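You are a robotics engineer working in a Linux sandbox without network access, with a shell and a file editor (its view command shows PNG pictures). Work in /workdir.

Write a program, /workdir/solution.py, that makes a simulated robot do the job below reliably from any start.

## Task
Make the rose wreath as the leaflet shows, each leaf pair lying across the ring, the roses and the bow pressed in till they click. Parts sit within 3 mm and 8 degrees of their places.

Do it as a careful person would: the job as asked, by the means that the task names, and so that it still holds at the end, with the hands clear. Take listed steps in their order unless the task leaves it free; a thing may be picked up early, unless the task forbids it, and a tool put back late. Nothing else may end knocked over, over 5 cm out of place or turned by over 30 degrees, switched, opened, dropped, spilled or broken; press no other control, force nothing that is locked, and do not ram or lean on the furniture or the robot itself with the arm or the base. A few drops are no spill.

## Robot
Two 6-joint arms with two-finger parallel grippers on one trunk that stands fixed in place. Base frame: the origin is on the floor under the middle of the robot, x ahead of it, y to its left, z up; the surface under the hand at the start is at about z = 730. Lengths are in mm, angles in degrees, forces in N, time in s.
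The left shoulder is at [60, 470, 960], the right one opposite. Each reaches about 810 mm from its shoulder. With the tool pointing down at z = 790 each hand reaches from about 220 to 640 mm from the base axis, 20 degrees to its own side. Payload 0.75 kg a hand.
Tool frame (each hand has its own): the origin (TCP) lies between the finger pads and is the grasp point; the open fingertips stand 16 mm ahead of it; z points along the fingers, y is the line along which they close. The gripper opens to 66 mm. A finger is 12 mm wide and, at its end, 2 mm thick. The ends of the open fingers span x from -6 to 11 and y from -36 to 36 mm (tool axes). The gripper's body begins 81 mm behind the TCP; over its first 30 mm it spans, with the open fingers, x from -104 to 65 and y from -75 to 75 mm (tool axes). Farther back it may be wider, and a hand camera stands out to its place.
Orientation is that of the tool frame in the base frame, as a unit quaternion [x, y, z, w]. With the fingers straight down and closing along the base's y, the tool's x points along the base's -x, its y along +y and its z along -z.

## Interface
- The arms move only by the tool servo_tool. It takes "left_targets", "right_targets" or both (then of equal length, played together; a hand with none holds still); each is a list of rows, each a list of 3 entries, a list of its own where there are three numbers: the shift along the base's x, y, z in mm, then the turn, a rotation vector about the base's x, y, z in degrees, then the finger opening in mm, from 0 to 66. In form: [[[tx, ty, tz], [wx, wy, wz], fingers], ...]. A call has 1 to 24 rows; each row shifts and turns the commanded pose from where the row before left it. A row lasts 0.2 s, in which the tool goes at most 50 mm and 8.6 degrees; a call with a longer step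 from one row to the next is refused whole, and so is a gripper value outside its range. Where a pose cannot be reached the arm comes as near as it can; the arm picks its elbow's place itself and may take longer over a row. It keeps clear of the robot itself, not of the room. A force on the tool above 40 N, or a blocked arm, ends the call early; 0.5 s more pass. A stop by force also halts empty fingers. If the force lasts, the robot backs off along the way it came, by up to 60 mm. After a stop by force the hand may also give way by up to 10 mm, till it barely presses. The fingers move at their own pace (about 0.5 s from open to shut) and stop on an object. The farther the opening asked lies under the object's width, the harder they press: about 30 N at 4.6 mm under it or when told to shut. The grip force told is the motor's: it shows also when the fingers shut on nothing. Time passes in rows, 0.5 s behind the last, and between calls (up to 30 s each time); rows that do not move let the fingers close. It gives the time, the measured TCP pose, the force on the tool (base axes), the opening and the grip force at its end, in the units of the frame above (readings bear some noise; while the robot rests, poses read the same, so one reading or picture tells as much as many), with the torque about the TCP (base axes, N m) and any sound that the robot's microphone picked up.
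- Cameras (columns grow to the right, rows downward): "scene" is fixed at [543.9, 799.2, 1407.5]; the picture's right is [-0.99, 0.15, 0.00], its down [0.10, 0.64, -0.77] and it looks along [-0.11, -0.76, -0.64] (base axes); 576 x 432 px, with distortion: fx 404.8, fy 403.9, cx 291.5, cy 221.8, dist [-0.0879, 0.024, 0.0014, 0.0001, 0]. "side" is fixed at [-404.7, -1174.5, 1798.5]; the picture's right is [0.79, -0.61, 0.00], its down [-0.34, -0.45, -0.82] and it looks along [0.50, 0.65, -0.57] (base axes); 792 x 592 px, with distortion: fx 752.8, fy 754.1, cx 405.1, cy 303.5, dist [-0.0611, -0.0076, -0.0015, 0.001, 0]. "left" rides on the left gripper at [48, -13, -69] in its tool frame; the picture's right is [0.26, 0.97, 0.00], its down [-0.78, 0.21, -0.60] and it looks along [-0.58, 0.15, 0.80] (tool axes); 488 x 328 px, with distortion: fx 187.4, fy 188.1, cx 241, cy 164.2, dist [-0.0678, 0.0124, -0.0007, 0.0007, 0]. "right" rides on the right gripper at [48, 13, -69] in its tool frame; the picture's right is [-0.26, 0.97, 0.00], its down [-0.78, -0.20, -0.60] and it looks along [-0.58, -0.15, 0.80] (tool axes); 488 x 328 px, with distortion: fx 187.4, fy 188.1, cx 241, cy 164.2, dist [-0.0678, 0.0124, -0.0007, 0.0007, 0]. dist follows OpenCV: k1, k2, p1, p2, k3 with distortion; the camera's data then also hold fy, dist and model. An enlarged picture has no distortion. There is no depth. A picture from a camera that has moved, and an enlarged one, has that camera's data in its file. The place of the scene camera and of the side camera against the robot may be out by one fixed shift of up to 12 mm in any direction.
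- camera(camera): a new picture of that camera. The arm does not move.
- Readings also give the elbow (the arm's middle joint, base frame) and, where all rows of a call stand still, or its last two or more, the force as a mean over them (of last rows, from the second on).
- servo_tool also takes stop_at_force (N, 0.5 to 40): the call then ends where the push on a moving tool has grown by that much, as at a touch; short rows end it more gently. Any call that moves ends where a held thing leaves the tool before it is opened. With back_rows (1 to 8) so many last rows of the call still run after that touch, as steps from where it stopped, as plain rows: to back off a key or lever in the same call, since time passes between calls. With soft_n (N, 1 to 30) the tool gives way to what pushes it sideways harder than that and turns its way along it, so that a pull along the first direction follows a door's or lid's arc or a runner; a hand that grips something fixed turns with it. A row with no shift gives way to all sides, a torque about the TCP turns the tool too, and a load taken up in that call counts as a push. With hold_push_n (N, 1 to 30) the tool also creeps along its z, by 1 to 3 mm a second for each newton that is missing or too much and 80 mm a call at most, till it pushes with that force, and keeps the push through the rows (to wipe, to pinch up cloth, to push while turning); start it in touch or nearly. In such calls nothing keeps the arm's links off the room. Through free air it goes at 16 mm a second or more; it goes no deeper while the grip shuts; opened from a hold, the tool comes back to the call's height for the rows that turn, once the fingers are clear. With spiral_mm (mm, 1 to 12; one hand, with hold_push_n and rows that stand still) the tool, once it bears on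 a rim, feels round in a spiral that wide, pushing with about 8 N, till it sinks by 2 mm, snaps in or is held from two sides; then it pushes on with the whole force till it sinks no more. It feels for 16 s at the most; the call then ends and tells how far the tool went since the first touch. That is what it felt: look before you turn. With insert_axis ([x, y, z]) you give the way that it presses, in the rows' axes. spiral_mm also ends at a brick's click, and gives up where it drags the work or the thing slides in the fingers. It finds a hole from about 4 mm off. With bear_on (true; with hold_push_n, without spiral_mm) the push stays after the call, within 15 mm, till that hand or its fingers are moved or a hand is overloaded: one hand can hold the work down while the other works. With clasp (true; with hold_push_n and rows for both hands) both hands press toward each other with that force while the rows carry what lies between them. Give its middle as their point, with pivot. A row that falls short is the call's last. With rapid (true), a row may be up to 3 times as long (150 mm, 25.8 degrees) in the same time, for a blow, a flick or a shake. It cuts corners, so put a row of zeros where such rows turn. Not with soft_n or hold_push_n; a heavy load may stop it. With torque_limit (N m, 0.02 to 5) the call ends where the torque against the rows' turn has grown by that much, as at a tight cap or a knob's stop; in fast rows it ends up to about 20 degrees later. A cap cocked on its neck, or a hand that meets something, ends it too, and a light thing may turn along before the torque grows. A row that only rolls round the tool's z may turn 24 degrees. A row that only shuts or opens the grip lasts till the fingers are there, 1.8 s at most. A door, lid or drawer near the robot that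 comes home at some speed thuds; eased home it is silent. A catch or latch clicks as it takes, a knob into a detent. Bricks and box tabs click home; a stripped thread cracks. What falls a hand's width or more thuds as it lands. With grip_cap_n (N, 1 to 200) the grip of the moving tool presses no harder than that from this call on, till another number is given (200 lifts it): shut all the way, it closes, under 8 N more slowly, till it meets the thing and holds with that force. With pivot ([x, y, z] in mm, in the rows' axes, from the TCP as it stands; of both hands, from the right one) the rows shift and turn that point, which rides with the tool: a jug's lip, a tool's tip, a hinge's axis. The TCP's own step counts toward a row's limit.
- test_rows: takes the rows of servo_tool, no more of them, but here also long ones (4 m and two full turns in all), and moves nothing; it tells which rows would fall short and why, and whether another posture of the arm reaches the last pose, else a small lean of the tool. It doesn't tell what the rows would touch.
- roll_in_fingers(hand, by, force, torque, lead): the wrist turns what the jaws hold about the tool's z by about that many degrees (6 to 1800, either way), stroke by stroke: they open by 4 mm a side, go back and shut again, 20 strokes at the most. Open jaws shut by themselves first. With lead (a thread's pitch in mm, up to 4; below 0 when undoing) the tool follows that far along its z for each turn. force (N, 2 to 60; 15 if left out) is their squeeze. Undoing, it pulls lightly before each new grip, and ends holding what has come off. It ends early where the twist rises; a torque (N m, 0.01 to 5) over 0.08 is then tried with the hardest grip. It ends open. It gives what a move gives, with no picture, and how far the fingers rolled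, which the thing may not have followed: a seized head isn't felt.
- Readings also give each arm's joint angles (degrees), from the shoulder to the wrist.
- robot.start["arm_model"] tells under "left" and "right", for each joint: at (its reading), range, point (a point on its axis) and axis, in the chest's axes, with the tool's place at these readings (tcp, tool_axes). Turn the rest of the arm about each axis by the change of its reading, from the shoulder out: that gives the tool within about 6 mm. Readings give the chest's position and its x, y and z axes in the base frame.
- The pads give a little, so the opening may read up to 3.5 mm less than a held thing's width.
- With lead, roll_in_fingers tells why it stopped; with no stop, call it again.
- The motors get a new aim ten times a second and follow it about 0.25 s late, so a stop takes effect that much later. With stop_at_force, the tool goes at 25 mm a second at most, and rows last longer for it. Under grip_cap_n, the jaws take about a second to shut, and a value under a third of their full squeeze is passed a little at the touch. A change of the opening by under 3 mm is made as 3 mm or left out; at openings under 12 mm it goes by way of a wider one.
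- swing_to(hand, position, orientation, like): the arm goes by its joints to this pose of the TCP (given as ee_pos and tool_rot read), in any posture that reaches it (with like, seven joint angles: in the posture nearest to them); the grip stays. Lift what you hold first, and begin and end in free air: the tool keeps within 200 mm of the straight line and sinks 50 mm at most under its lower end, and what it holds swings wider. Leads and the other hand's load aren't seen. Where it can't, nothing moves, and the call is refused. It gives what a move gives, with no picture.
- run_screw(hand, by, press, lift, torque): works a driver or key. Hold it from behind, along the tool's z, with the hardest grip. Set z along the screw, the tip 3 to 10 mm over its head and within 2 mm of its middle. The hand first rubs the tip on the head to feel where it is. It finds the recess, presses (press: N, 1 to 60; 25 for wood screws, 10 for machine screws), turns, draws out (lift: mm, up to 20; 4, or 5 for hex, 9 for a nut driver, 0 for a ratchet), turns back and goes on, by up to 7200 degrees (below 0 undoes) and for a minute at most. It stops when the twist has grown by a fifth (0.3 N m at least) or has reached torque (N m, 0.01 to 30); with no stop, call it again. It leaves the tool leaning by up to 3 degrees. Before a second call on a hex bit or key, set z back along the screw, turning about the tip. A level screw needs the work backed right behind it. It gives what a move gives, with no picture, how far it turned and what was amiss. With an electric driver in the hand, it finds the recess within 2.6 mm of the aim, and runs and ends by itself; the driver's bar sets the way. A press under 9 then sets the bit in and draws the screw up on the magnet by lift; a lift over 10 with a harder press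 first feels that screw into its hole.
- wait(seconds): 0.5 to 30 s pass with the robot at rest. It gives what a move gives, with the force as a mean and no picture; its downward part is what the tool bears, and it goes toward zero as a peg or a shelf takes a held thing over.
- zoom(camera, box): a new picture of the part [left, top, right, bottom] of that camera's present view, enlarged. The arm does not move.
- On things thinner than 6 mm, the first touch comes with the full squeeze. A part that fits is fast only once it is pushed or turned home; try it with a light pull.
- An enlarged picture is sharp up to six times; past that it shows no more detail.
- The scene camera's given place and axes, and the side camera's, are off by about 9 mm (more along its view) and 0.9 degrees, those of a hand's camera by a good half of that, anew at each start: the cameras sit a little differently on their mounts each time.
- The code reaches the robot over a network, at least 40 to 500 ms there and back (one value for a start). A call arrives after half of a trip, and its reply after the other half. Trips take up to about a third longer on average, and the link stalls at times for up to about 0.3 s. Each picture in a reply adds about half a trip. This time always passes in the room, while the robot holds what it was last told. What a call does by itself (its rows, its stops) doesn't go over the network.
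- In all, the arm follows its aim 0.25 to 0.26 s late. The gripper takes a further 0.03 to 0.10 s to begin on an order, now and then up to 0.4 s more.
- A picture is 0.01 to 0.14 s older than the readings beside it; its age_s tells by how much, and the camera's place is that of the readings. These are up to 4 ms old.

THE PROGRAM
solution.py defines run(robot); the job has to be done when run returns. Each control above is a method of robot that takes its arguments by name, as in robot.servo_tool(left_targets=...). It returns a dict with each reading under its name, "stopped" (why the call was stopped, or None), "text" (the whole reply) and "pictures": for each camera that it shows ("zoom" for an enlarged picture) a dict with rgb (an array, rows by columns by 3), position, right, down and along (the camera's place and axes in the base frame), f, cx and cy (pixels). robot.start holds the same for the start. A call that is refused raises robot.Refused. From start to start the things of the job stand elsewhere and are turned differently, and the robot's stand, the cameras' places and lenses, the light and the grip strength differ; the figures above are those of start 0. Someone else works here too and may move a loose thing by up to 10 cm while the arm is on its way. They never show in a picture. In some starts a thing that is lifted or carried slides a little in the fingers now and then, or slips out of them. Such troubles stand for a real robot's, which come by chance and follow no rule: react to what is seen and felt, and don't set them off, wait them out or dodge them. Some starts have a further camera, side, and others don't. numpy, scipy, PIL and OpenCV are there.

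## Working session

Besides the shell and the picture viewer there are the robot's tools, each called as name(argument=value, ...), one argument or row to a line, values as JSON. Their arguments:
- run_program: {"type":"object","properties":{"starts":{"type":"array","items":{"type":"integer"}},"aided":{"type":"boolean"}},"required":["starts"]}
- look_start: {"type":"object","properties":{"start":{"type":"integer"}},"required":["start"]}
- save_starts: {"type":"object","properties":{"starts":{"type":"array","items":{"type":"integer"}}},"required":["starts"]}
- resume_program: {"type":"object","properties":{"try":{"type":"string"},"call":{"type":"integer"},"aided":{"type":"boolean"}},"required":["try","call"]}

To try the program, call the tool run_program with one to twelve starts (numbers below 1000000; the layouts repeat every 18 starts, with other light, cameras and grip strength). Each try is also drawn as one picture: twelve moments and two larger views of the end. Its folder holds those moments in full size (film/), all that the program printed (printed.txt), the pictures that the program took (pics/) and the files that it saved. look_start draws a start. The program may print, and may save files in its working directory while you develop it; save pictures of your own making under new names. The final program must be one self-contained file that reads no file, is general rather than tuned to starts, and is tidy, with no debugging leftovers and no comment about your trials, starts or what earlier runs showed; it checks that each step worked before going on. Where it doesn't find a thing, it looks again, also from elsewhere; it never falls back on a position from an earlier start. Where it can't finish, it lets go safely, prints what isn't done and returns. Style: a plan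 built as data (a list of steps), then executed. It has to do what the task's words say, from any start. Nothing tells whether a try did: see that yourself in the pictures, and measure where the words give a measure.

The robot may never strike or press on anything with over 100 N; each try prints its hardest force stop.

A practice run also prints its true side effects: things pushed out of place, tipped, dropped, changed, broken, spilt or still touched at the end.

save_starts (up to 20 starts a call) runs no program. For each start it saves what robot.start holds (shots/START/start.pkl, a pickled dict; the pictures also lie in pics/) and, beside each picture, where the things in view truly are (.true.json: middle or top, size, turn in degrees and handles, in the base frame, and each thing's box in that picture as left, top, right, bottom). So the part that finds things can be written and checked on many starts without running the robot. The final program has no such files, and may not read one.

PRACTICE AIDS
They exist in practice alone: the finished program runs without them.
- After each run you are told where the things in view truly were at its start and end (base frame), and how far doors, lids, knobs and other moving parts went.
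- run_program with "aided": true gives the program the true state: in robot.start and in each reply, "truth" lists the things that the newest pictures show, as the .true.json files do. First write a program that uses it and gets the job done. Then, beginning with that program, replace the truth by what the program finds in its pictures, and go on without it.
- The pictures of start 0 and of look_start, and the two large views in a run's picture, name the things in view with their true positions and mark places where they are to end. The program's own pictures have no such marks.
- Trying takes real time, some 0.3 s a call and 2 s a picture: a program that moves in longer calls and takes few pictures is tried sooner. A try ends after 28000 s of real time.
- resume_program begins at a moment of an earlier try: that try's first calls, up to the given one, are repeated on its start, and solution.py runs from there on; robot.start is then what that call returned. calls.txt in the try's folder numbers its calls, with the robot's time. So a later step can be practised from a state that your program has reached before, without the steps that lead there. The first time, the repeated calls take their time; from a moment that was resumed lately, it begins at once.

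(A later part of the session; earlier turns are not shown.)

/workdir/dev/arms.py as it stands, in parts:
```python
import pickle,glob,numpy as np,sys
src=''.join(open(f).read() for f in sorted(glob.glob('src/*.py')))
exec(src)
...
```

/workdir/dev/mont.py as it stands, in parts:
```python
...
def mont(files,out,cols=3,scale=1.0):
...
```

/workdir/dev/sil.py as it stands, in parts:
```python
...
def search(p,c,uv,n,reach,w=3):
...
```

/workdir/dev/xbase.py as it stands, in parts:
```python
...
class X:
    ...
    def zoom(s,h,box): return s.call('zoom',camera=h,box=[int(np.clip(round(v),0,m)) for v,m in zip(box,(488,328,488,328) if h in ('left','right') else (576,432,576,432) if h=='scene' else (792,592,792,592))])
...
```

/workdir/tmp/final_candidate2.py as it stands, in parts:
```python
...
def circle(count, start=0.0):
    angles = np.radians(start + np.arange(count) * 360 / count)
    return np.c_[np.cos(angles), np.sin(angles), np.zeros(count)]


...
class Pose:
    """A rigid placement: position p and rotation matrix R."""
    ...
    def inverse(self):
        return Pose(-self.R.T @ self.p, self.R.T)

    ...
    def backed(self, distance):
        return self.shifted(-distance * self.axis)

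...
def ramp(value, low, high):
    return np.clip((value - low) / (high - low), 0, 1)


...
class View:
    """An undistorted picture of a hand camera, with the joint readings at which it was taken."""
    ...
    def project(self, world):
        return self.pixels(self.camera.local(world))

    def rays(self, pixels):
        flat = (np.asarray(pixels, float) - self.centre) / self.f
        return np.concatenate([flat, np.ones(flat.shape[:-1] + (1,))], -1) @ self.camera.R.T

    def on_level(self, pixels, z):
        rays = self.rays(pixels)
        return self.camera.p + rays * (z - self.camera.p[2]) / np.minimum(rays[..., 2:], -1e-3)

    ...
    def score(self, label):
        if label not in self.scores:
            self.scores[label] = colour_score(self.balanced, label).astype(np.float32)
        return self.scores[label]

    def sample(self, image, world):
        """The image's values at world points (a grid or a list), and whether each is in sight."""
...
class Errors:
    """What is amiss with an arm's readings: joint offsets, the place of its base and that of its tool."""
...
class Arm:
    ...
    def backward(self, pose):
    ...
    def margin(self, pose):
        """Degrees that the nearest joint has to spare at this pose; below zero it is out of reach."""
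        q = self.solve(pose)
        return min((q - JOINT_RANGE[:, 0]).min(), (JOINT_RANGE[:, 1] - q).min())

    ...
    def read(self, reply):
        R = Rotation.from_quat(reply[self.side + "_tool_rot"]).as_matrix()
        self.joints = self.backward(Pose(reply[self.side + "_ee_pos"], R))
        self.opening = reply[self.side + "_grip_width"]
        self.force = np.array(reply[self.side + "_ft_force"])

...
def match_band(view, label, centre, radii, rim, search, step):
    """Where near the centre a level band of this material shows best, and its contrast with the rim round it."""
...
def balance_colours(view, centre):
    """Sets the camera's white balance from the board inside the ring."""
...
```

```bash
cd /workdir; cat dev/mont.py | head -30; python3 - <<'E'
import json,glob
fs=sorted(glob.glob('/workdir/runs/044_start1022/pics/*zoom.json'),key=lambda f:int(f.split('/')[-1].split('_')[0]))
print(len(fs))
for f in fs[-150:]:
    p=json.load(open(f)); print(f.split('/')[-1][:-10],[round(v) for v in p['position']],round(p['f']),end='; ')
E
```

```text
import sys,cv2,numpy as np
def mont(files,out,cols=3,scale=1.0):
    ims=[]
    for f in files:
        im=cv2.imread(f) if isinstance(f,str) else f
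        if scale!=1: im=cv2.resize(im,None,fx=scale,fy=scale,interpolation=cv2.INTER_AREA if scale<1 else cv2.INTER_CUBIC)
        im=im.copy()
        if isinstance(f,str): cv2.putText(im,f.split('/')[-1][:-4],(3,14),0,0.5,(0,255,255),1)
        ims.append(im)
    h=max(i.shape[0] for i in ims); w=max(i.shape[1] for i in ims)
    rows=(len(ims)+cols-1)//cols
    M=np.zeros((rows*h,cols*w,3),np.uint8)
    for k,im in enumerate(ims):
        M[k//cols*h:k//cols*h+im.shape[0],k%cols*w:k%cols*w+im.shape[1]]=im
    cv2.imwrite(out,M)
if __name__=='__main__':
    mont(sys.argv[4:],sys.argv[1],int(sys.argv[2]),float(sys.argv[3]))
449
1057 [334, 192, 1078] 170; 1059 [300, 11, 1042] 170; 1062 [350, 6, 964] 170; 1064 [311, 5, 1042] 170; 1066 [234, 3, 1059] 170; 1069 [437, 107, 1025] 170; 1071 [360, 103, 1062] 170; 1073 [230, 106, 1062] 170; 1077 [327, -174, 882] 337; 1080 [303, -81, 911] 343; 1085 [267, -86, 817] 325; 1093 [278, -90, 855] 324; 1104 [335, 88, 1062] 170; 1106 [403, 89, 1076] 170; 1108 [271, 99, 1083] 170; 1110 [333, 188, 1079] 170; 1112 [303, 10, 1044] 170; 1115 [498, -234, 1026] 170; 1117 [421, -236, 1062] 170; 1119 [290, -235, 1063] 170; 1122 [498, 346, 1024] 170; 1124 [416, 342, 1063] 170; 1126 [288, 345, 1064] 170; 1130 [327, -172, 882] 342; 1133 [306, -78, 910] 340; 1139 [381, -54, 874] 314; 1147 [388, -57, 902] 308; 1152 [399, 138, 865] 315; 1155 [357, -247, 880] 1095; 1168 [336, 89, 1064] 170; 1170 [404, 84, 1074] 170; 1172 [266, 102, 1084] 170; 1174 [332, 190, 1078] 170; 1176 [305, 11, 1041] 170; 1179 [468, -111, 1027] 170; 1181 [392, -114, 1063] 170; 1183 [260, -118, 1063] 170; 1186 [467, 228, 1028] 170; 1188 [389, 224, 1064] 170; 1190 [260, 225, 1063] 170; 1194 [533, 192, 879] 347; 1197 [580, 269, 893] 335; 1200 [335, 90, 1063] 170; 1203 [404, 88, 1074] 170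; 1205 [270, 98, 1083] 170; 1207 [336, 188, 1082] 170; 1209 [302, 12, 1042] 170; 1212 [512, -292, 1026] 170; 1214 [435, -295, 1062] 170; 1216 [305, -293, 1063] 170; 1219 [511, 403, 1025] 170; 1221 [433, 402, 1064] 170; 1223 [303, 402, 1065] 170; 1227 [585, 353, 881] 345; 1230 [602, 443, 902] 341; 1233 [331, 87, 1064] 170; 1235 [405, 86, 1075] 170; 1237 [268, 100, 1082] 170; 1239 [332, 190, 1078] 170; 1241 [306, 11, 1043] 170; 1244 [353, 5, 963] 170; 1246 [313, 4, 1040] 170; 1248 [234, 4, 1059] 170; 1251 [434, 102, 1023] 170; 1253 [362, 104, 1064] 170; 1255 [228, 107, 1062] 170; 1259 [493, 104, 880] 342; 1262 [543, 192, 886] 330; 1266 [336, 92, 1063] 170; 1268 [403, 83, 1073] 170; 1270 [270, 101, 1084] 170; 1272 [332, 189, 1079] 170; 1274 [304, 10, 1044] 170; 1277 [498, -234, 1027] 170; 1279 [420, -237, 1061] 170; 1281 [290, -233, 1066] 170; 1284 [495, 345, 1025] 170; 1286 [420, 342, 1064] 170; 1288 [287, 344, 1064] 170; 1292 [556, 301, 881] 342; 1295 [584, 384, 897] 339; 1298 [329, 86, 1064] 170; 1300 [406, 88, 1075] 170; 1302 [271, 98, 1085] 170; 1304 [330, 189, 1077] 170; 1306 [304, 11, 1042] 170; 1309 [473, -115, 1024] 170; 1311 [389, -117, 1060] 170; 1313 [260, -118, 1062] 170; 1316 [467, 228, 1028] 170; 1318 [388, 224, 1062] 170; 1320 [256, 224, 1064] 170; 1324 [254, 219, 880] 343; 1327 [327, 250, 910] 340; 1331 [337, 90, 1061] 170; 1333 [404, 85, 1074] 170; 1335 [268, 99, 1084] 170; 1337 [332, 191, 1081] 170; 1339 [305, 12, 1041] 170; 1342 [512, -289, 1028] 170; 1344 [433, -295, 1062] 170; 1346 [302, -295, 1060] 170; 1349 [512, 401, 1022] 170; 1351 [433, 404, 1062] 170; 1353 [304, 401, 1065] 170; 1356 [348, 7, 962] 170; 1358 [312, 4, 1044] 170; 1360 [232, 5, 1060] 170; 1363 [436, 101, 1019] 170; 1365 [360, 106, 1061] 170; 1367 [233, 106, 1064] 170; 1371 [345, 98, 879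] 342; 1374 [420, 127, 910] 344; 1377 [334, 91, 1065] 170; 1379 [405, 85, 1074] 170; 1381 [267, 100, 1084] 170; 1383 [333, 191, 1080] 170; 1385 [304, 11, 1040] 170; 1388 [498, -232, 1024] 170; 1390 [419, -233, 1063] 170; 1392 [287, -237, 1063] 170; 1395 [495, 346, 1024] 170; 1397 [419, 342, 1063] 170; 1399 [291, 343, 1066] 170; 1403 [405, 284, 880] 344; 1407 [460, 344, 911] 342; 1410 [335, 93, 1067] 170; 1412 [405, 86, 1075] 170; 1414 [269, 101, 1085] 170; 1416 [333, 189, 1078] 170; 1418 [304, 11, 1040] 170; 1421 [472, -114, 1026] 170; 1423 [390, -117, 1063] 170; 1425 [259, -118, 1061] 170; 1428 [465, 224, 1023] 170; 1430 [393, 223, 1063] 170; 1432 [258, 226, 1065] 170; 1436 [504, 200, 878] 341; 1439 [562, 257, 910] 342; 1442 [335, 90, 1065] 170; 1444 [404, 85, 1073] 170; 1446 [270, 101, 1084] 170; 1448 [332, 187, 1079] 170; 1450 [306, 14, 1044] 170; 1453 [513, -292, 1028] 170; 1455 [433, -294, 1062] 170; 1457 [305, -296, 1062] 170; 1460 [514, 404, 1021] 170; 1462 [433, 404, 1065] 170; 1464 [300, 402, 1065] 170; 
```

```bash
cd /workdir; python3 - <<'E'
import json,glob
fs=sorted(glob.glob('/workdir/runs/044_start1022/pics/*zoom.json'),key=lambda f:int(f.split('/')[-1].split('_')[0]))
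for f in fs[-185:-150]:
    p=json.load(open(f)); print(f.split('/')[-1][:-10],[round(v) for v in p['position']],round(p['f']),end='; ')
E
cd runs/044_start1022/pics; python3 /workdir/dev/mont.py /workdir/tmp/v1.png 3 0.9 1080_zoom.png 1093_zoom.png 1147_zoom.png 1152_zoom.png 1155_zoom.png 1186_zoom.png 1194_zoom.png 1197_zoom.png 1262_zoom.png
```

```text
910 [406, -314, 881] 1095; 911 [489, 21, 810] 303; 913 [407, -314, 881] 1095; 914 [489, 19, 808] 303; 916 [407, -314, 881] 1095; 917 [488, 20, 801] 303; 922 [477, 33, 829] 310; 930 [477, -93, 863] 307; 945 [478, -91, 871] 305; 951 [448, 229, 879] 345; 954 [507, 286, 911] 343; 959 [546, 307, 856] 314; 967 [552, 299, 893] 311; 970 [413, 105, 906] 318; 973 [355, -247, 881] 1095; 986 [336, 86, 1061] 170; 988 [404, 87, 1076] 170; 990 [268, 102, 1083] 170; 993 [333, 189, 1077] 170; 995 [304, 14, 1044] 170; 998 [512, -290, 1026] 170; 1000 [434, -294, 1063] 170; 1002 [302, -296, 1062] 170; 1005 [512, 405, 1025] 170; 1007 [435, 402, 1064] 170; 1009 [301, 402, 1063] 170; 1013 [325, -174, 881] 341; 1016 [301, -79, 910] 342; 1021 [264, -67, 817] 318; 1031 [278, -69, 857] 313; 1035 [423, 31, 911] 321; 1038 [358, -244, 882] 1093; 1051 [334, 90, 1065] 170; 1053 [403, 85, 1076] 170; 1055 [268, 101, 1083] 170; 
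```

View /workdir/tmp/v1.png

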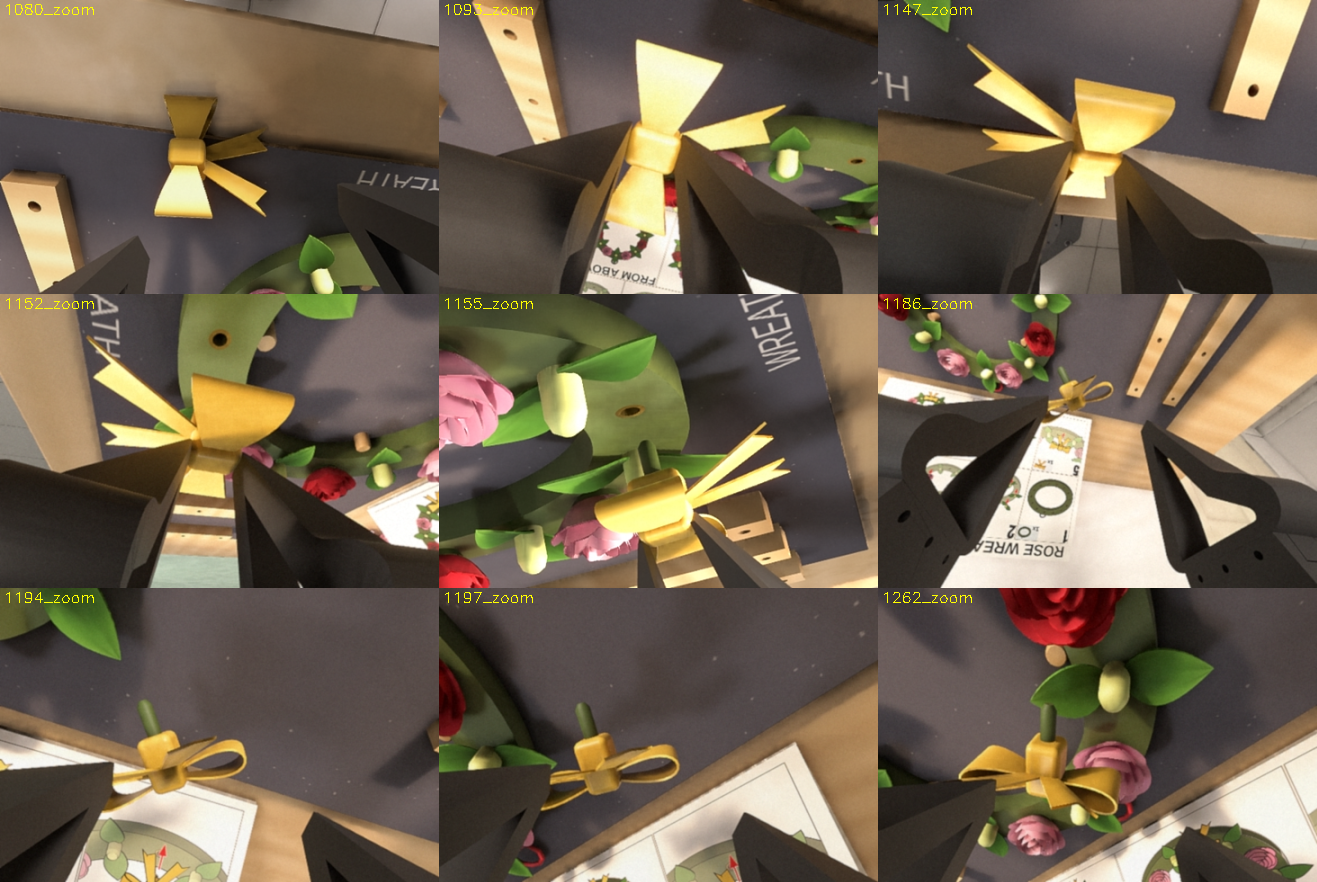

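```bash
cd /workdir; cat > tmp/eye.py <<'E'
import json,glob,numpy as np
src=''.join(open(f).read() for f in sorted(glob.glob('src/*.py')))
exec(src)
np.set_printoptions(precision=2,suppress=True,linewidth=200)
class A(Arm):
    def __init__(s,side,gain):
        s.side=side; s.shoulder=np.array([60,470 if side=='left' else -470,960.]); s.mount=MOUNTS[side]; s.errors=Errors(s.shoulder); s.opening=66; s.colour_gain=gain
def load(f,side,gain=np.ones(3,np.float32)):
    p=json.load(open(f+'.json')); p['rgb']=cv2.imread(f+'.png')[...,::-1].copy(); a=A(side,gain)
    R=Rotation.from_matrix(np.array([p[k] for k in ("right","down","along")]).T).as_matrix()
    a.joints=a.backward(Pose(p['position'],R)@MOUNTS[side].inverse()); return View(a,p)
if __name__=='__main__':
    d='runs/044_start1022/pics/'
    fs=sorted(glob.glob(d+'*zoom.json'),key=lambda f:int(f.split('/')[-1].split('_')[0]))
    v=load(fs[0][:-5],'right'); c,k=match_band(v,FOAM,RING_AREA,RING_RADII,14,240,4); balance_colours(v,c); g=v.arm.colour_gain; print(fs[0],c,k,g)
    ims=[]
    for n in (973,1038,1155):
        v=load(d+'%d_zoom'%n,'right',g)
        ims.append(np.hstack([v.rgb[...,::-1],*[np.repeat((v.score(l)*255).astype(np.uint8)[...,None],3,2) for l in (BRASS,FOAM)]]))
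        guess=v.on_level(np.array([215,130.]),RING_TOP)
        place,contrast=match_band(v,BRASS,guess,(3.8,EYELET_RADIUS),2.5,14,0.4)
        green,seen=v.sample(v.score(FOAM),place+9.5*circle(12))
        print(n,v.project(place),contrast,green,seen, v.sample(v.balanced,place+9.5*circle(4))[0], v.sample(v.balanced,place+5*circle(4))[0])
    cv2.imwrite('tmp/v1.png',np.vstack(ims))
E
python3 tmp/eye.py
```

```text
runs/044_start1022/pics/005_zoom.json [503.14  38.74 752.  ] 0.5398048162460327 [0.89 1.   1.15]
973 [214.72 125.01] 0.39831098914146423 [1. 1. 1. 1. 1. 1. 1. 1. 1. 1. 1. 1.] [ True  True  True  True  True  True  True  True  True  True  True  True] [[ 96.89 113.82  68.67]
 [ 90.57 105.96  63.32]
 [102.26 119.3   79.17]
 [ 97.28 113.5   70.55]] [[ 86.4   87.56  48.55]
 [100.23  98.86  55.85]
 [103.34  99.73  51.99]
 [ 94.57  88.65  44.55]]
1038 [213.48 124.76] 0.3897535502910614 [1. 1. 1. 1. 1. 1. 1. 1. 1. 1. 1. 1.] [ True  True  True  True  True  True  True  True  True  True  True  True] [[103.41 123.03  76.81]
 [ 92.93 109.15  64.91]
 [109.22 127.77  86.12]
 [ 98.81 115.56  70.94]] [[ 91.05  90.86  47.57]
 [104.52 101.11  55.57]
 [105.31 105.17  57.45]
 [101.57  95.32  47.97]]
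1155 [212.46 130.14] 0.388613224029541 [1. 1. 1. 1. 1. 1. 1. 1. 1. 1. 1. 1.] [ True  True  True  True  True  True  True  True  True  True  True  True] [[117.01 138.58  88.51]
 [ 97.81 114.36  69.93]
 [114.04 132.39  88.67]
 [104.27 121.84  74.73]] [[105.25 105.63  59.22]
 [117.2  115.37  65.82]
 [106.53 105.5   57.05]
 [ 96.6   91.08  45.59]]
```

View /workdir/tmp/v1.png

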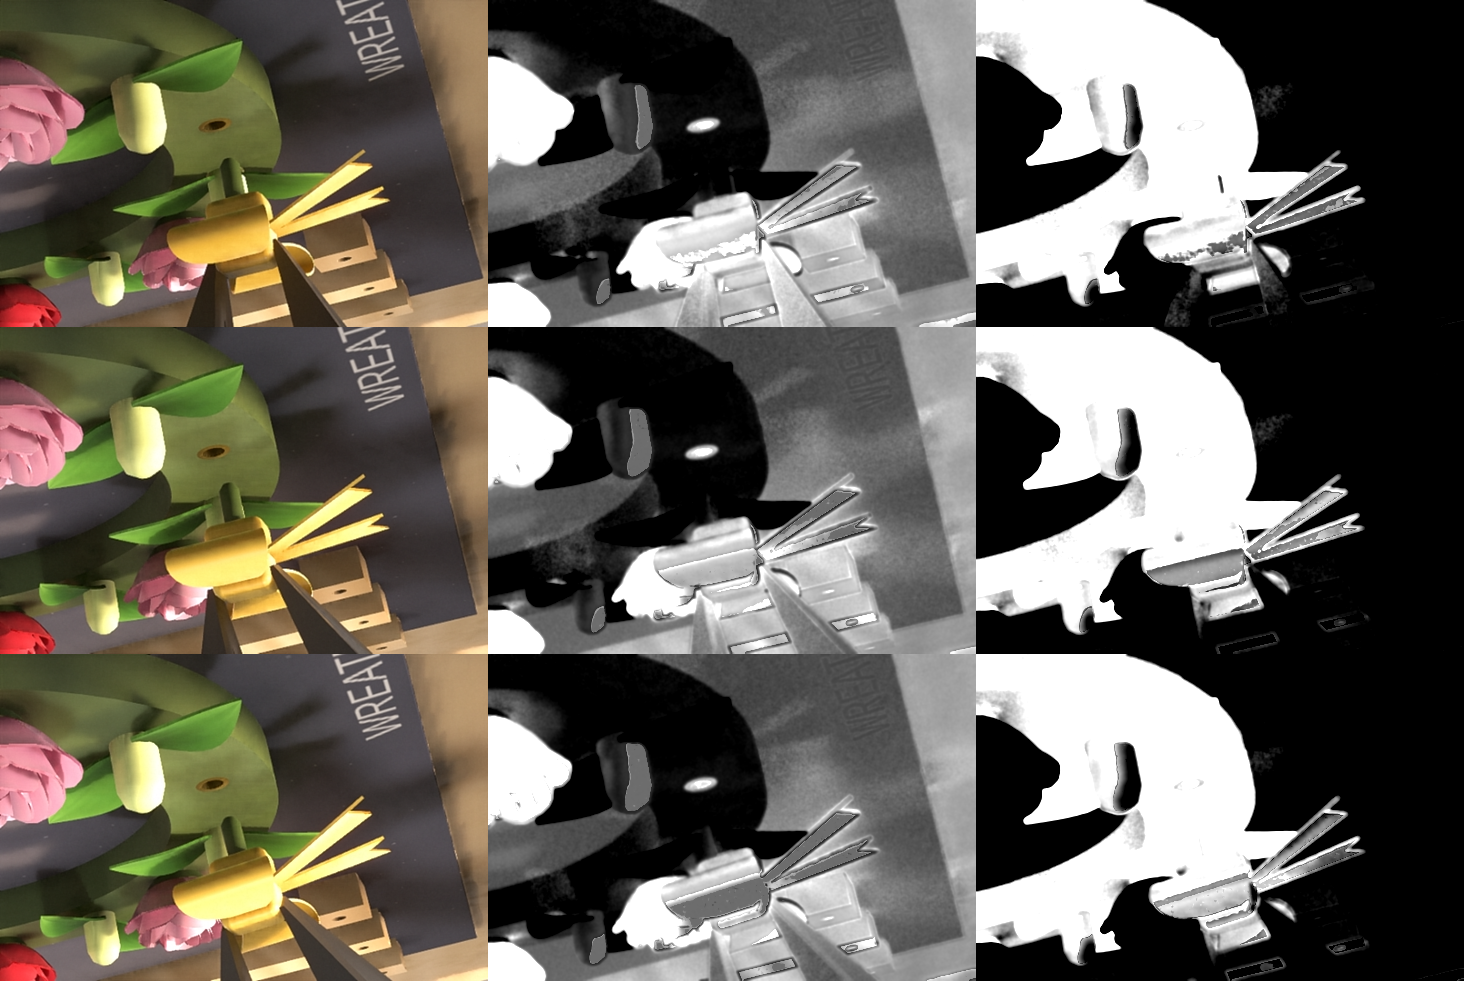

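```bash
cd /workdir/runs/044_start1022/pics; python3 /workdir/dev/mont.py /workdir/tmp/v1.png 4 0.7 1038_zoom.png 1077_zoom.png 1085_zoom.png 1130_zoom.png 1139_zoom.png 1168_zoom.png 1190_zoom.png 1227_zoom.png 1292_zoom.png 1324_zoom.png 1371_zoom.png 1403_zoom.png 1436_zoom.png 1439_zoom.png 1460_zoom.png 1464_zoom.png; grep -c . ../calls.txt; tail -3 ../calls.txt
```

```text
1395
1393 2333.8 s servo_tool
1394 2333.9 s zoom
1395 2335.6 s servo_tool
```

View /workdir/tmp/v1.png

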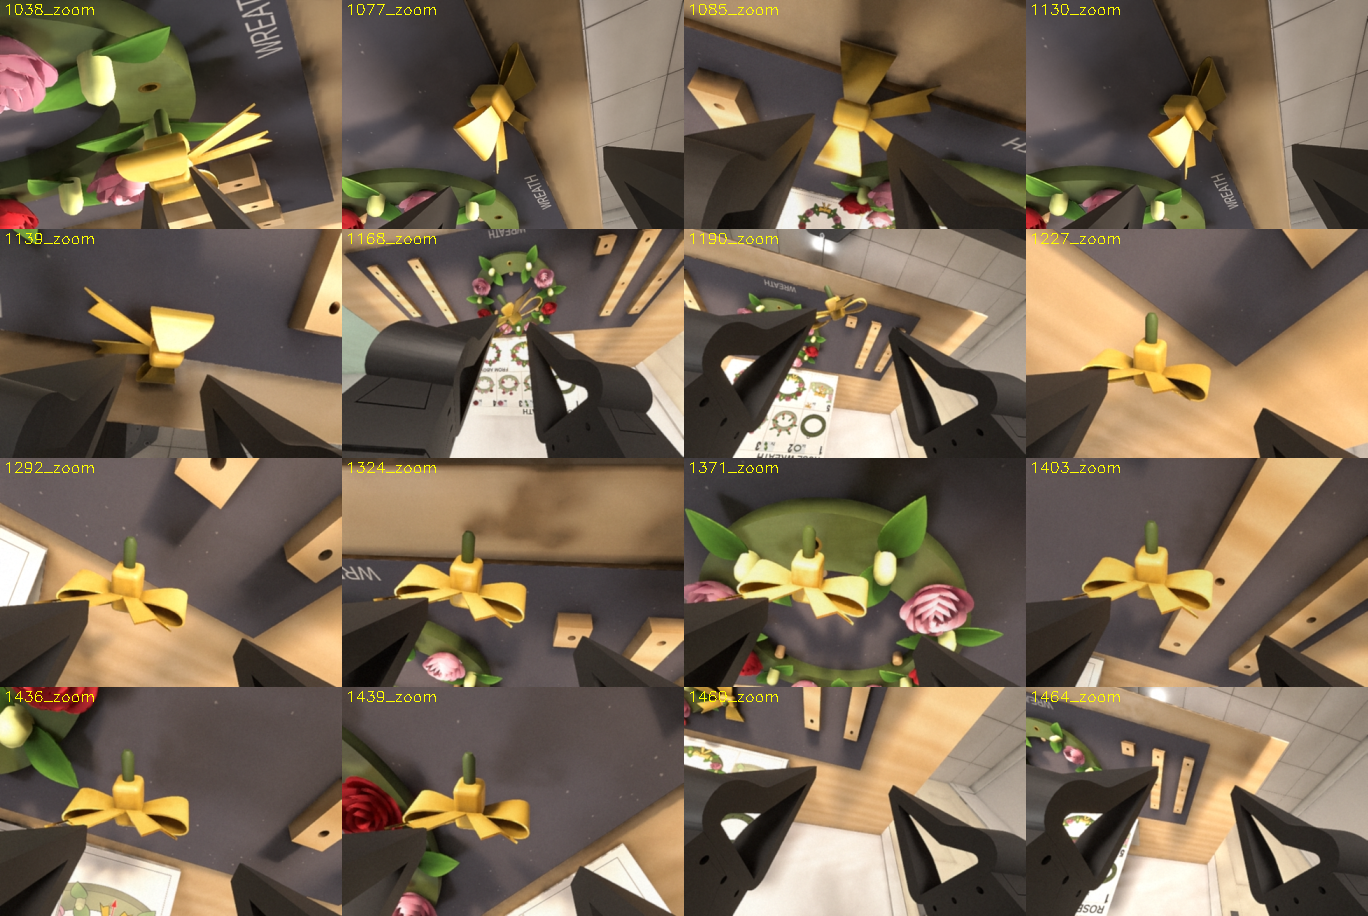

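```bash
cd /workdir; cat > dev/eyes.py <<'E'
import sys; sys.path.insert(0,'tmp')
from eye import *
import eye,pickle
def side_of(f):
    p=json.load(open(f+'.json')); R=Rotation.from_matrix(np.array([p[k] for k in ("right","down","along")]).T).as_matrix()
    best=[]
    for s in ('left','right'):
        a=A(s,None); t=Pose(p['position'],R)@MOUNTS[s].inverse(); best.append((a.margin(t)-0.1*np.linalg.norm(t.backed(HAND).p-a.shoulder),s))
    return max(best)[1],p
out=[]
for d in sorted(glob.glob('runs/04[134]_*')+glob.glob('runs/03[89]_*')):
    fs=[f[:-5] for f in sorted(glob.glob(d+'/pics/*zoom.json'),key=lambda f:int(f.split('/')[-1].split('_')[0]))]
    if len(fs)<60: continue
    gains={}
    for f,s in ((fs[0],'right'),(fs[2],'left')):
        v=load(f,s); c,k=match_band(v,FOAM,RING_AREA,RING_RADII,14,240,4); balance_colours(v,c); gains[s]=v.arm.colour_gain
    rows=[]; last=None
    for f in fs[40:]:
        s,p=side_of(f)
        if p['f']<600: continue
        if last is not None and np.linalg.norm(np.array(p['position'])-last)<10: continue
        last=np.array(p['position'])
        v=load(f,s,gains[s]); b=v.balanced; red=((b[...,0]-b[...,1])/(b.sum(-1)+12)).astype(np.float32)
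        ray=v.rays(np.array([244,164.])); guess=v.camera.p+ray*(764-v.camera.p[2])/ray[2]; guess[2]=RING_TOP
        place,contrast=match_band(v,BRASS,guess,(3.8,EYELET_RADIUS),2.5,24,0.6)
        green,seen=v.sample(v.score(FOAM),place+9.5*circle(12))
        if green.mean()>0.6 and contrast>0.1:
            rows.append((contrast,np.median(v.sample(red,place+10*circle(12))[0]),np.median(v.sample(red,place+5*circle(12))[0])))
    r=np.array(rows)
    if len(r): print(d[5:],len(r),'contrast min/med %.2f %.2f'%(r[:,0].min(),np.median(r[:,0])),'foam %.3f %.3f'%(r[:,1].min(),r[:,1].max()),'brass %.3f %.3f'%(r[:,2].min(),r[:,2].max()),'diff min %.3f'%(r[:,2]-r[:,1]).min(),flush=True)
E
python3 dev/eyes.py 2>&1 | sort -k5,5n | head -30
```

```text
043_start70 16 contrast min/med 0.12 0.46 foam -0.060 -0.035 brass -0.027 0.052 diff min 0.032
044_start1023 13 contrast min/med 0.12 0.45 foam -0.059 -0.035 brass -0.029 0.062 diff min 0.030
041_start1012 16 contrast min/med 0.14 0.49 foam -0.065 -0.029 brass -0.023 0.063 diff min 0.029
041_start1013 16 contrast min/med 0.14 0.39 foam -0.062 -0.035 brass -0.030 0.069 diff min 0.009
044_start1027 16 contrast min/med 0.15 0.44 foam -0.059 -0.028 brass -0.024 0.057 diff min 0.035
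039_start51 15 contrast min/med 0.17 0.44 foam -0.053 -0.030 brass -0.023 0.088 diff min 0.015
041_start1008 12 contrast min/med 0.21 0.32 foam -0.089 -0.018 brass -0.078 0.079 diff min 0.010
044_start1022 13 contrast min/med 0.25 0.34 foam -0.072 -0.050 brass -0.050 0.037 diff min 0.019
043_start77 14 contrast min/med 0.26 0.38 foam -0.054 -0.020 brass -0.007 0.077 diff min 0.024
039_start49 14 contrast min/med 0.27 0.37 foam -0.054 -0.029 brass -0.017 0.039 diff min 0.024
041_start1011 15 contrast min/med 0.27 0.40 foam -0.061 -0.033 brass -0.022 0.071 diff min 0.017
043_start75 15 contrast min/med 0.27 0.39 foam -0.053 -0.030 brass -0.019 0.068 diff min 0.019
043_start78 14 contrast min/med 0.28 0.42 foam -0.060 -0.034 brass -0.048 0.051 diff min 0.012
044_start1025 13 contrast min/med 0.28 0.46 foam -0.066 -0.045 brass -0.003 0.055 diff min 0.045
039_start46 14 contrast min/med 0.29 0.48 foam -0.059 -0.006 brass 0.008 0.096 diff min 0.042
039_start48 14 contrast min/med 0.29 0.44 foam -0.060 -0.031 brass -0.007 0.057 diff min 0.048
041_start1010 14 contrast min/med 0.29 0.43 foam -0.053 -0.021 brass 0.005 0.063 diff min 0.041
039_start53 13 contrast min/med 0.30 0.48 foam -0.052 -0.035 brass -0.005 0.066 diff min 0.036
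041_start1009 14 contrast min/med 0.30 0.47 foam -0.060 -0.034 brass -0.018 0.048 diff min 0.036
041_start1016 14 contrast min/med 0.30 0.48 foam -0.074 -0.050 brass -0.020 0.051 diff min 0.048
044_start1026 2 contrast min/med 0.30 0.45 foam -0.063 -0.058 brass -0.035 0.063 diff min 0.023
044_start1028 1 contrast min/med 0.30 0.30 foam -0.065 -0.065 brass -0.043 -0.043 diff min 0.022
039_start52 14 contrast min/med 0.31 0.48 foam -0.064 -0.030 brass 0.005 0.064 diff min 0.055
041_start1014 12 contrast min/med 0.31 0.42 foam -0.078 -0.046 brass -0.030 0.043 diff min 0.034
043_start71 14 contrast min/med 0.31 0.48 foam -0.049 -0.031 brass 0.020 0.071 diff min 0.053
043_start80 14 contrast min/med 0.31 0.47 foam -0.065 -0.041 brass -0.007 0.054 diff min 0.044
039_start41 13 contrast min/med 0.32 0.41 foam -0.056 -0.031 brass -0.011 0.071 diff min 0.030
039_start43 14 contrast min/med 0.32 0.44 foam -0.064 -0.030 brass 0.020 0.056 diff min 0.061
041_start1015 14 contrast min/med 0.32 0.44 foam -0.062 -0.031 brass 0.005 0.068 diff min 0.057
043_start81 14 contrast min/med 0.32 0.41 foam -0.058 -0.036 brass -0.016 0.038 diff min 0.033
```

```bash
cd /workdir; grep -c "no eyelet" runs/043_*/log.txt | tr '\n' ' '; grep -c "eyelet moved" runs/043_*/log.txt | tr '\n' ' '; cat > dev/eyes2.py <<'E'
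import sys; sys.path.insert(0,'tmp'); sys.path.insert(0,'dev')
from eye import *
from mont import mont
exec(open('dev/eyes.py').read().split('out=[]')[0])
res=[]
for d in sorted(glob.glob('runs/04[134]_*')):
    fs=[f[:-5] for f in sorted(glob.glob(d+'/pics/*zoom.json'),key=lambda f:int(f.split('/')[-1].split('_')[0]))]
    if len(fs)<60: continue
    gains={}
    for f,s in ((fs[0],'right'),(fs[2],'left')):
        v=load(f,s); c,k=match_band(v,FOAM,RING_AREA,RING_RADII,14,240,4); balance_colours(v,c); gains[s]=v.arm.colour_gain
    last=None
    for f in fs[40:]:
        s,p=side_of(f)
        if p['f']<600: continue
        if last is not None and np.linalg.norm(np.array(p['position'])-last)<10: continue
        last=np.array(p['position'])
        v=load(f,s,gains[s]); b=v.balanced; red=((b[...,0]-b[...,1])/(b.sum(-1)+12)).astype(np.float32)
        ray=v.rays(np.array([244,164.])); guess=v.camera.p+ray*(764-v.camera.p[2])/ray[2]; guess[2]=RING_TOP
        place,contrast=match_band(v,BRASS,guess,(3.8,EYELET_RADIUS),2.5,14,0.4)
        green,seen=v.sample(v.score(FOAM),place+9.5*circle(12))
        v.scores[BRASS]=ramp(red,-0.09,0.05).astype(np.float32)
        p2,c2=match_band(v,BRASS,guess,(3.8,EYELET_RADIUS),2.5,14,0.4)
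        if green.mean()>0.6 and contrast>0.05:
            im=v.rgb[...,::-1].copy()
            for q in v.project(p2+6.3*circle(16)): cv2.circle(im,tuple(np.round(q).astype(int)),1,(255,0,255),-1)
            q=np.clip(v.project(p2).astype(int),70,[418,258]); im=im[q[1]-70:q[1]+70,q[0]-70:q[0]+70].copy()
            cv2.putText(im,'%.2f %.2f'%(contrast,c2),(2,14),0,0.5,(0,255,255),1); res.append((contrast,c2,im))
res.sort(key=lambda r:r[1]); c=np.array([r[:2] for r in res]); print(len(c),np.percentile(c,[1,3,10,25,50,75],axis=0).T)
mont([r[2] for r in res[:45]],'tmp/v1.png',9)
E
python3 dev/eyes2.py
```

```text
runs/043_start70/log.txt:0 runs/043_start71/log.txt:0 runs/043_start72/log.txt:0 runs/043_start73/log.txt:0 runs/043_start74/log.txt:0 runs/043_start75/log.txt:0 runs/043_start76/log.txt:0 runs/043_start77/log.txt:0 runs/043_start78/log.txt:0 runs/043_start79/log.txt:0 runs/043_start80/log.txt:0 runs/043_start81/log.txt:0 runs/043_start70/log.txt:18 runs/043_start71/log.txt:22 runs/043_start72/log.txt:18 runs/043_start73/log.txt:18 runs/043_start74/log.txt:16 runs/043_start75/log.txt:18 runs/043_start76/log.txt:16 runs/043_start77/log.txt:17 runs/043_start78/log.txt:14 runs/043_start79/log.txt:28 runs/043_start80/log.txt:23 runs/043_start81/log.txt:30 487 [[0.07 0.09 0.14 0.33 0.43 0.49]
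 [0.15 0.17 0.2  0.32 0.41 0.46]]
```

View /workdir/tmp/v1.png

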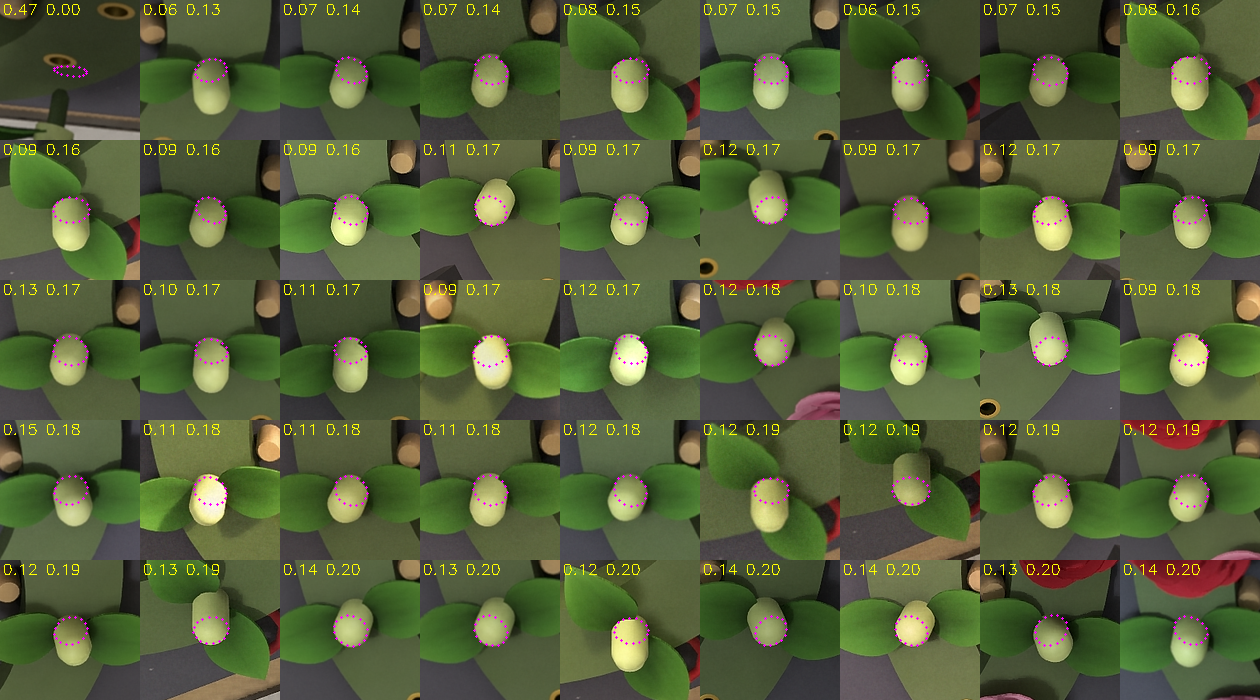

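```bash
cd /workdir; sed -i 's/res.append((contrast,c2,im))/res.append((contrast,c2,im,ray[2]\/np.linalg.norm(ray)))/; /^res.sort/,$d' dev/eyes2.py; cat >> dev/eyes2.py <<'E'
res.sort(key=lambda r:r[0]); lo=[r for r in res if r[3]>-0.72]; hi=[r for r in res if r[3]<=-0.72]
for g in (lo,hi): c=np.array([r[:2] for r in g]); print(len(c),np.percentile(c,[0,1,3,10,25,50,75,90,100],axis=0).T)
mont([r[2] for r in lo[:27]+hi[-9:]],'tmp/v1.png',9)
E
python3 dev/eyes2.py
```

```text
433 [[0.06 0.25 0.27 0.31 0.37 0.45 0.5  0.54 0.61]
 [0.   0.22 0.25 0.29 0.36 0.42 0.47 0.51 0.6 ]]
54 [[0.06 0.06 0.07 0.08 0.1  0.12 0.13 0.14 0.18]
 [0.14 0.14 0.15 0.16 0.17 0.18 0.2  0.21 0.25]]
```

View /workdir/tmp/v1.png

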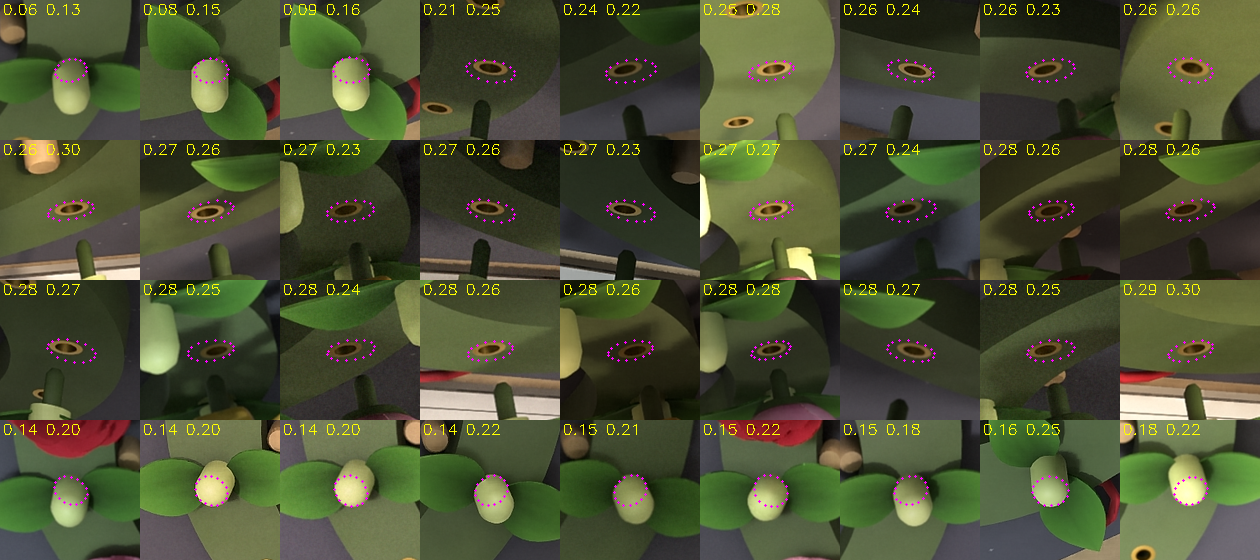

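```bash
cd /workdir; python3 - <<'E'
import glob,re,numpy as np
o=[]
for f in glob.glob('runs/04[235]_*/log.txt')+glob.glob('runs/03[5-9]_*/log.txt'):
    first=False
    for l in open(f):
        if 'lookout' in l: first=True; lk=l.strip()
        if 'no eyelet' in l and first: print('NO',f,lk); first=False
        m=re.search(r'eyelet moved \[(.*)\]',l)
        if m and first: v=np.array(m.group(1).split(),float); o.append((np.abs(v).max(),f[5:17],v,lk)); first=False
o.sort(key=lambda t:-t[0]); print(len(o),np.percentile([t[0] for t in o],[50,75,90,97,99,100]))
for t in o[:8]: print(*t)
E
cat > tmp/eye3.py <<'E'
from eye import *
d='runs/044_start1022/pics/'
fs=[f[:-5] for f in sorted(glob.glob(d+'*zoom.json'),key=lambda f:int(f.split('/')[-1].split('_')[0]))]
for f in fs[:45]:
    p=json.load(open(f+'.json')); print(f.split('/')[-1][:3],[round(v) for v in p['position']],round(p['f']),end='; ')
E
python3 tmp/eye3.py
```

```text
565 [1.8   2.7   4.    5.2   6.472 8.6  ]
8.6 036_start2/l [8.6 0.5 0. ] #1345 lookout [-227.8 -200.2  134.2] margin 8
8.2 043_start80/ [0.8 8.2 0. ] #884 lookout [ -46.  -299.8  134.2] margin 25
7.1 036_start2/l [-2.1 -7.1  0. ] #884 lookout [-29.3 301.8 134.2] margin 13
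6.9 035_start0/l [ 0.5 -6.9  0. ] #151 lookout [-244.3  179.7  134.2] margin 7
6.6 036_start9/l [ 2.4 -6.6  0. ] #729 lookout [-178.6  245.1  134.2] margin 20
6.6 035_start0/l [2.3 6.6 0. ] #258 lookout [-142.2  267.9  134.2] margin 15
6.4 035_start0/l [6.4 0.2 0. ] #209 lookout [-300.7  -39.4  134.2] margin 46
6.3 043_start72/ [-6.3 -5.   0. ] #852 lookout [-124.8 -276.4  134.2] margin 23
005 [278, -36, 1068] 170; 006 [278, -36, 1068] 336; 010 [279, 39, 1071] 170; 011 [279, 39, 1071] 314; 015 [409, -18, 937] 306; 016 [409, -18, 937] 242; 019 [345, 54, 915] 306; 020 [345, 54, 915] 242; 022 [463, -87, 951] 306; 023 [463, -87, 951] 270; 026 [434, -122, 895] 306; 027 [434, -122, 895] 229; 029 [505, -142, 898] 306; 030 [505, -142, 898] 210; 034 [368, 23, 936] 306; 035 [368, 23, 936] 178; 037 [337, -104, 949] 306; 038 [337, -104, 949] 320; 041 [213, -408, 1055] 306; 043 [399, 111, 940] 306; 044 [399, 111, 940] 247; 047 [506, 186, 912] 306; 048 [506, 186, 912] 225; 050 [409, 36, 954] 306; 051 [409, 36, 954] 240; 054 [347, 79, 891] 306; 055 [347, 79, 891] 193; 057 [411, 124, 1009] 306; 058 [411, 124, 1009] 350; 061 [389, -24, 901] 306; 062 [389, -24, 901] 193; 066 [519, 157, 936] 306; 067 [519, 157, 936] 221; 069 [311, 192, 951] 306; 071 [311, 192, 951] 326; 073 [216, 411, 1053] 306; 076 [401, 111, 931] 306; 077 [401, 111, 931] 248; 079 [508, 185, 908] 306; 080 [508, 185, 908] 227; 083 [410, 36, 944] 306; 084 [410, 36, 944] 237; 086 [349, 80, 891] 306; 087 [349, 80, 891] 199; 090 [413, 125, 999] 306; 
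```

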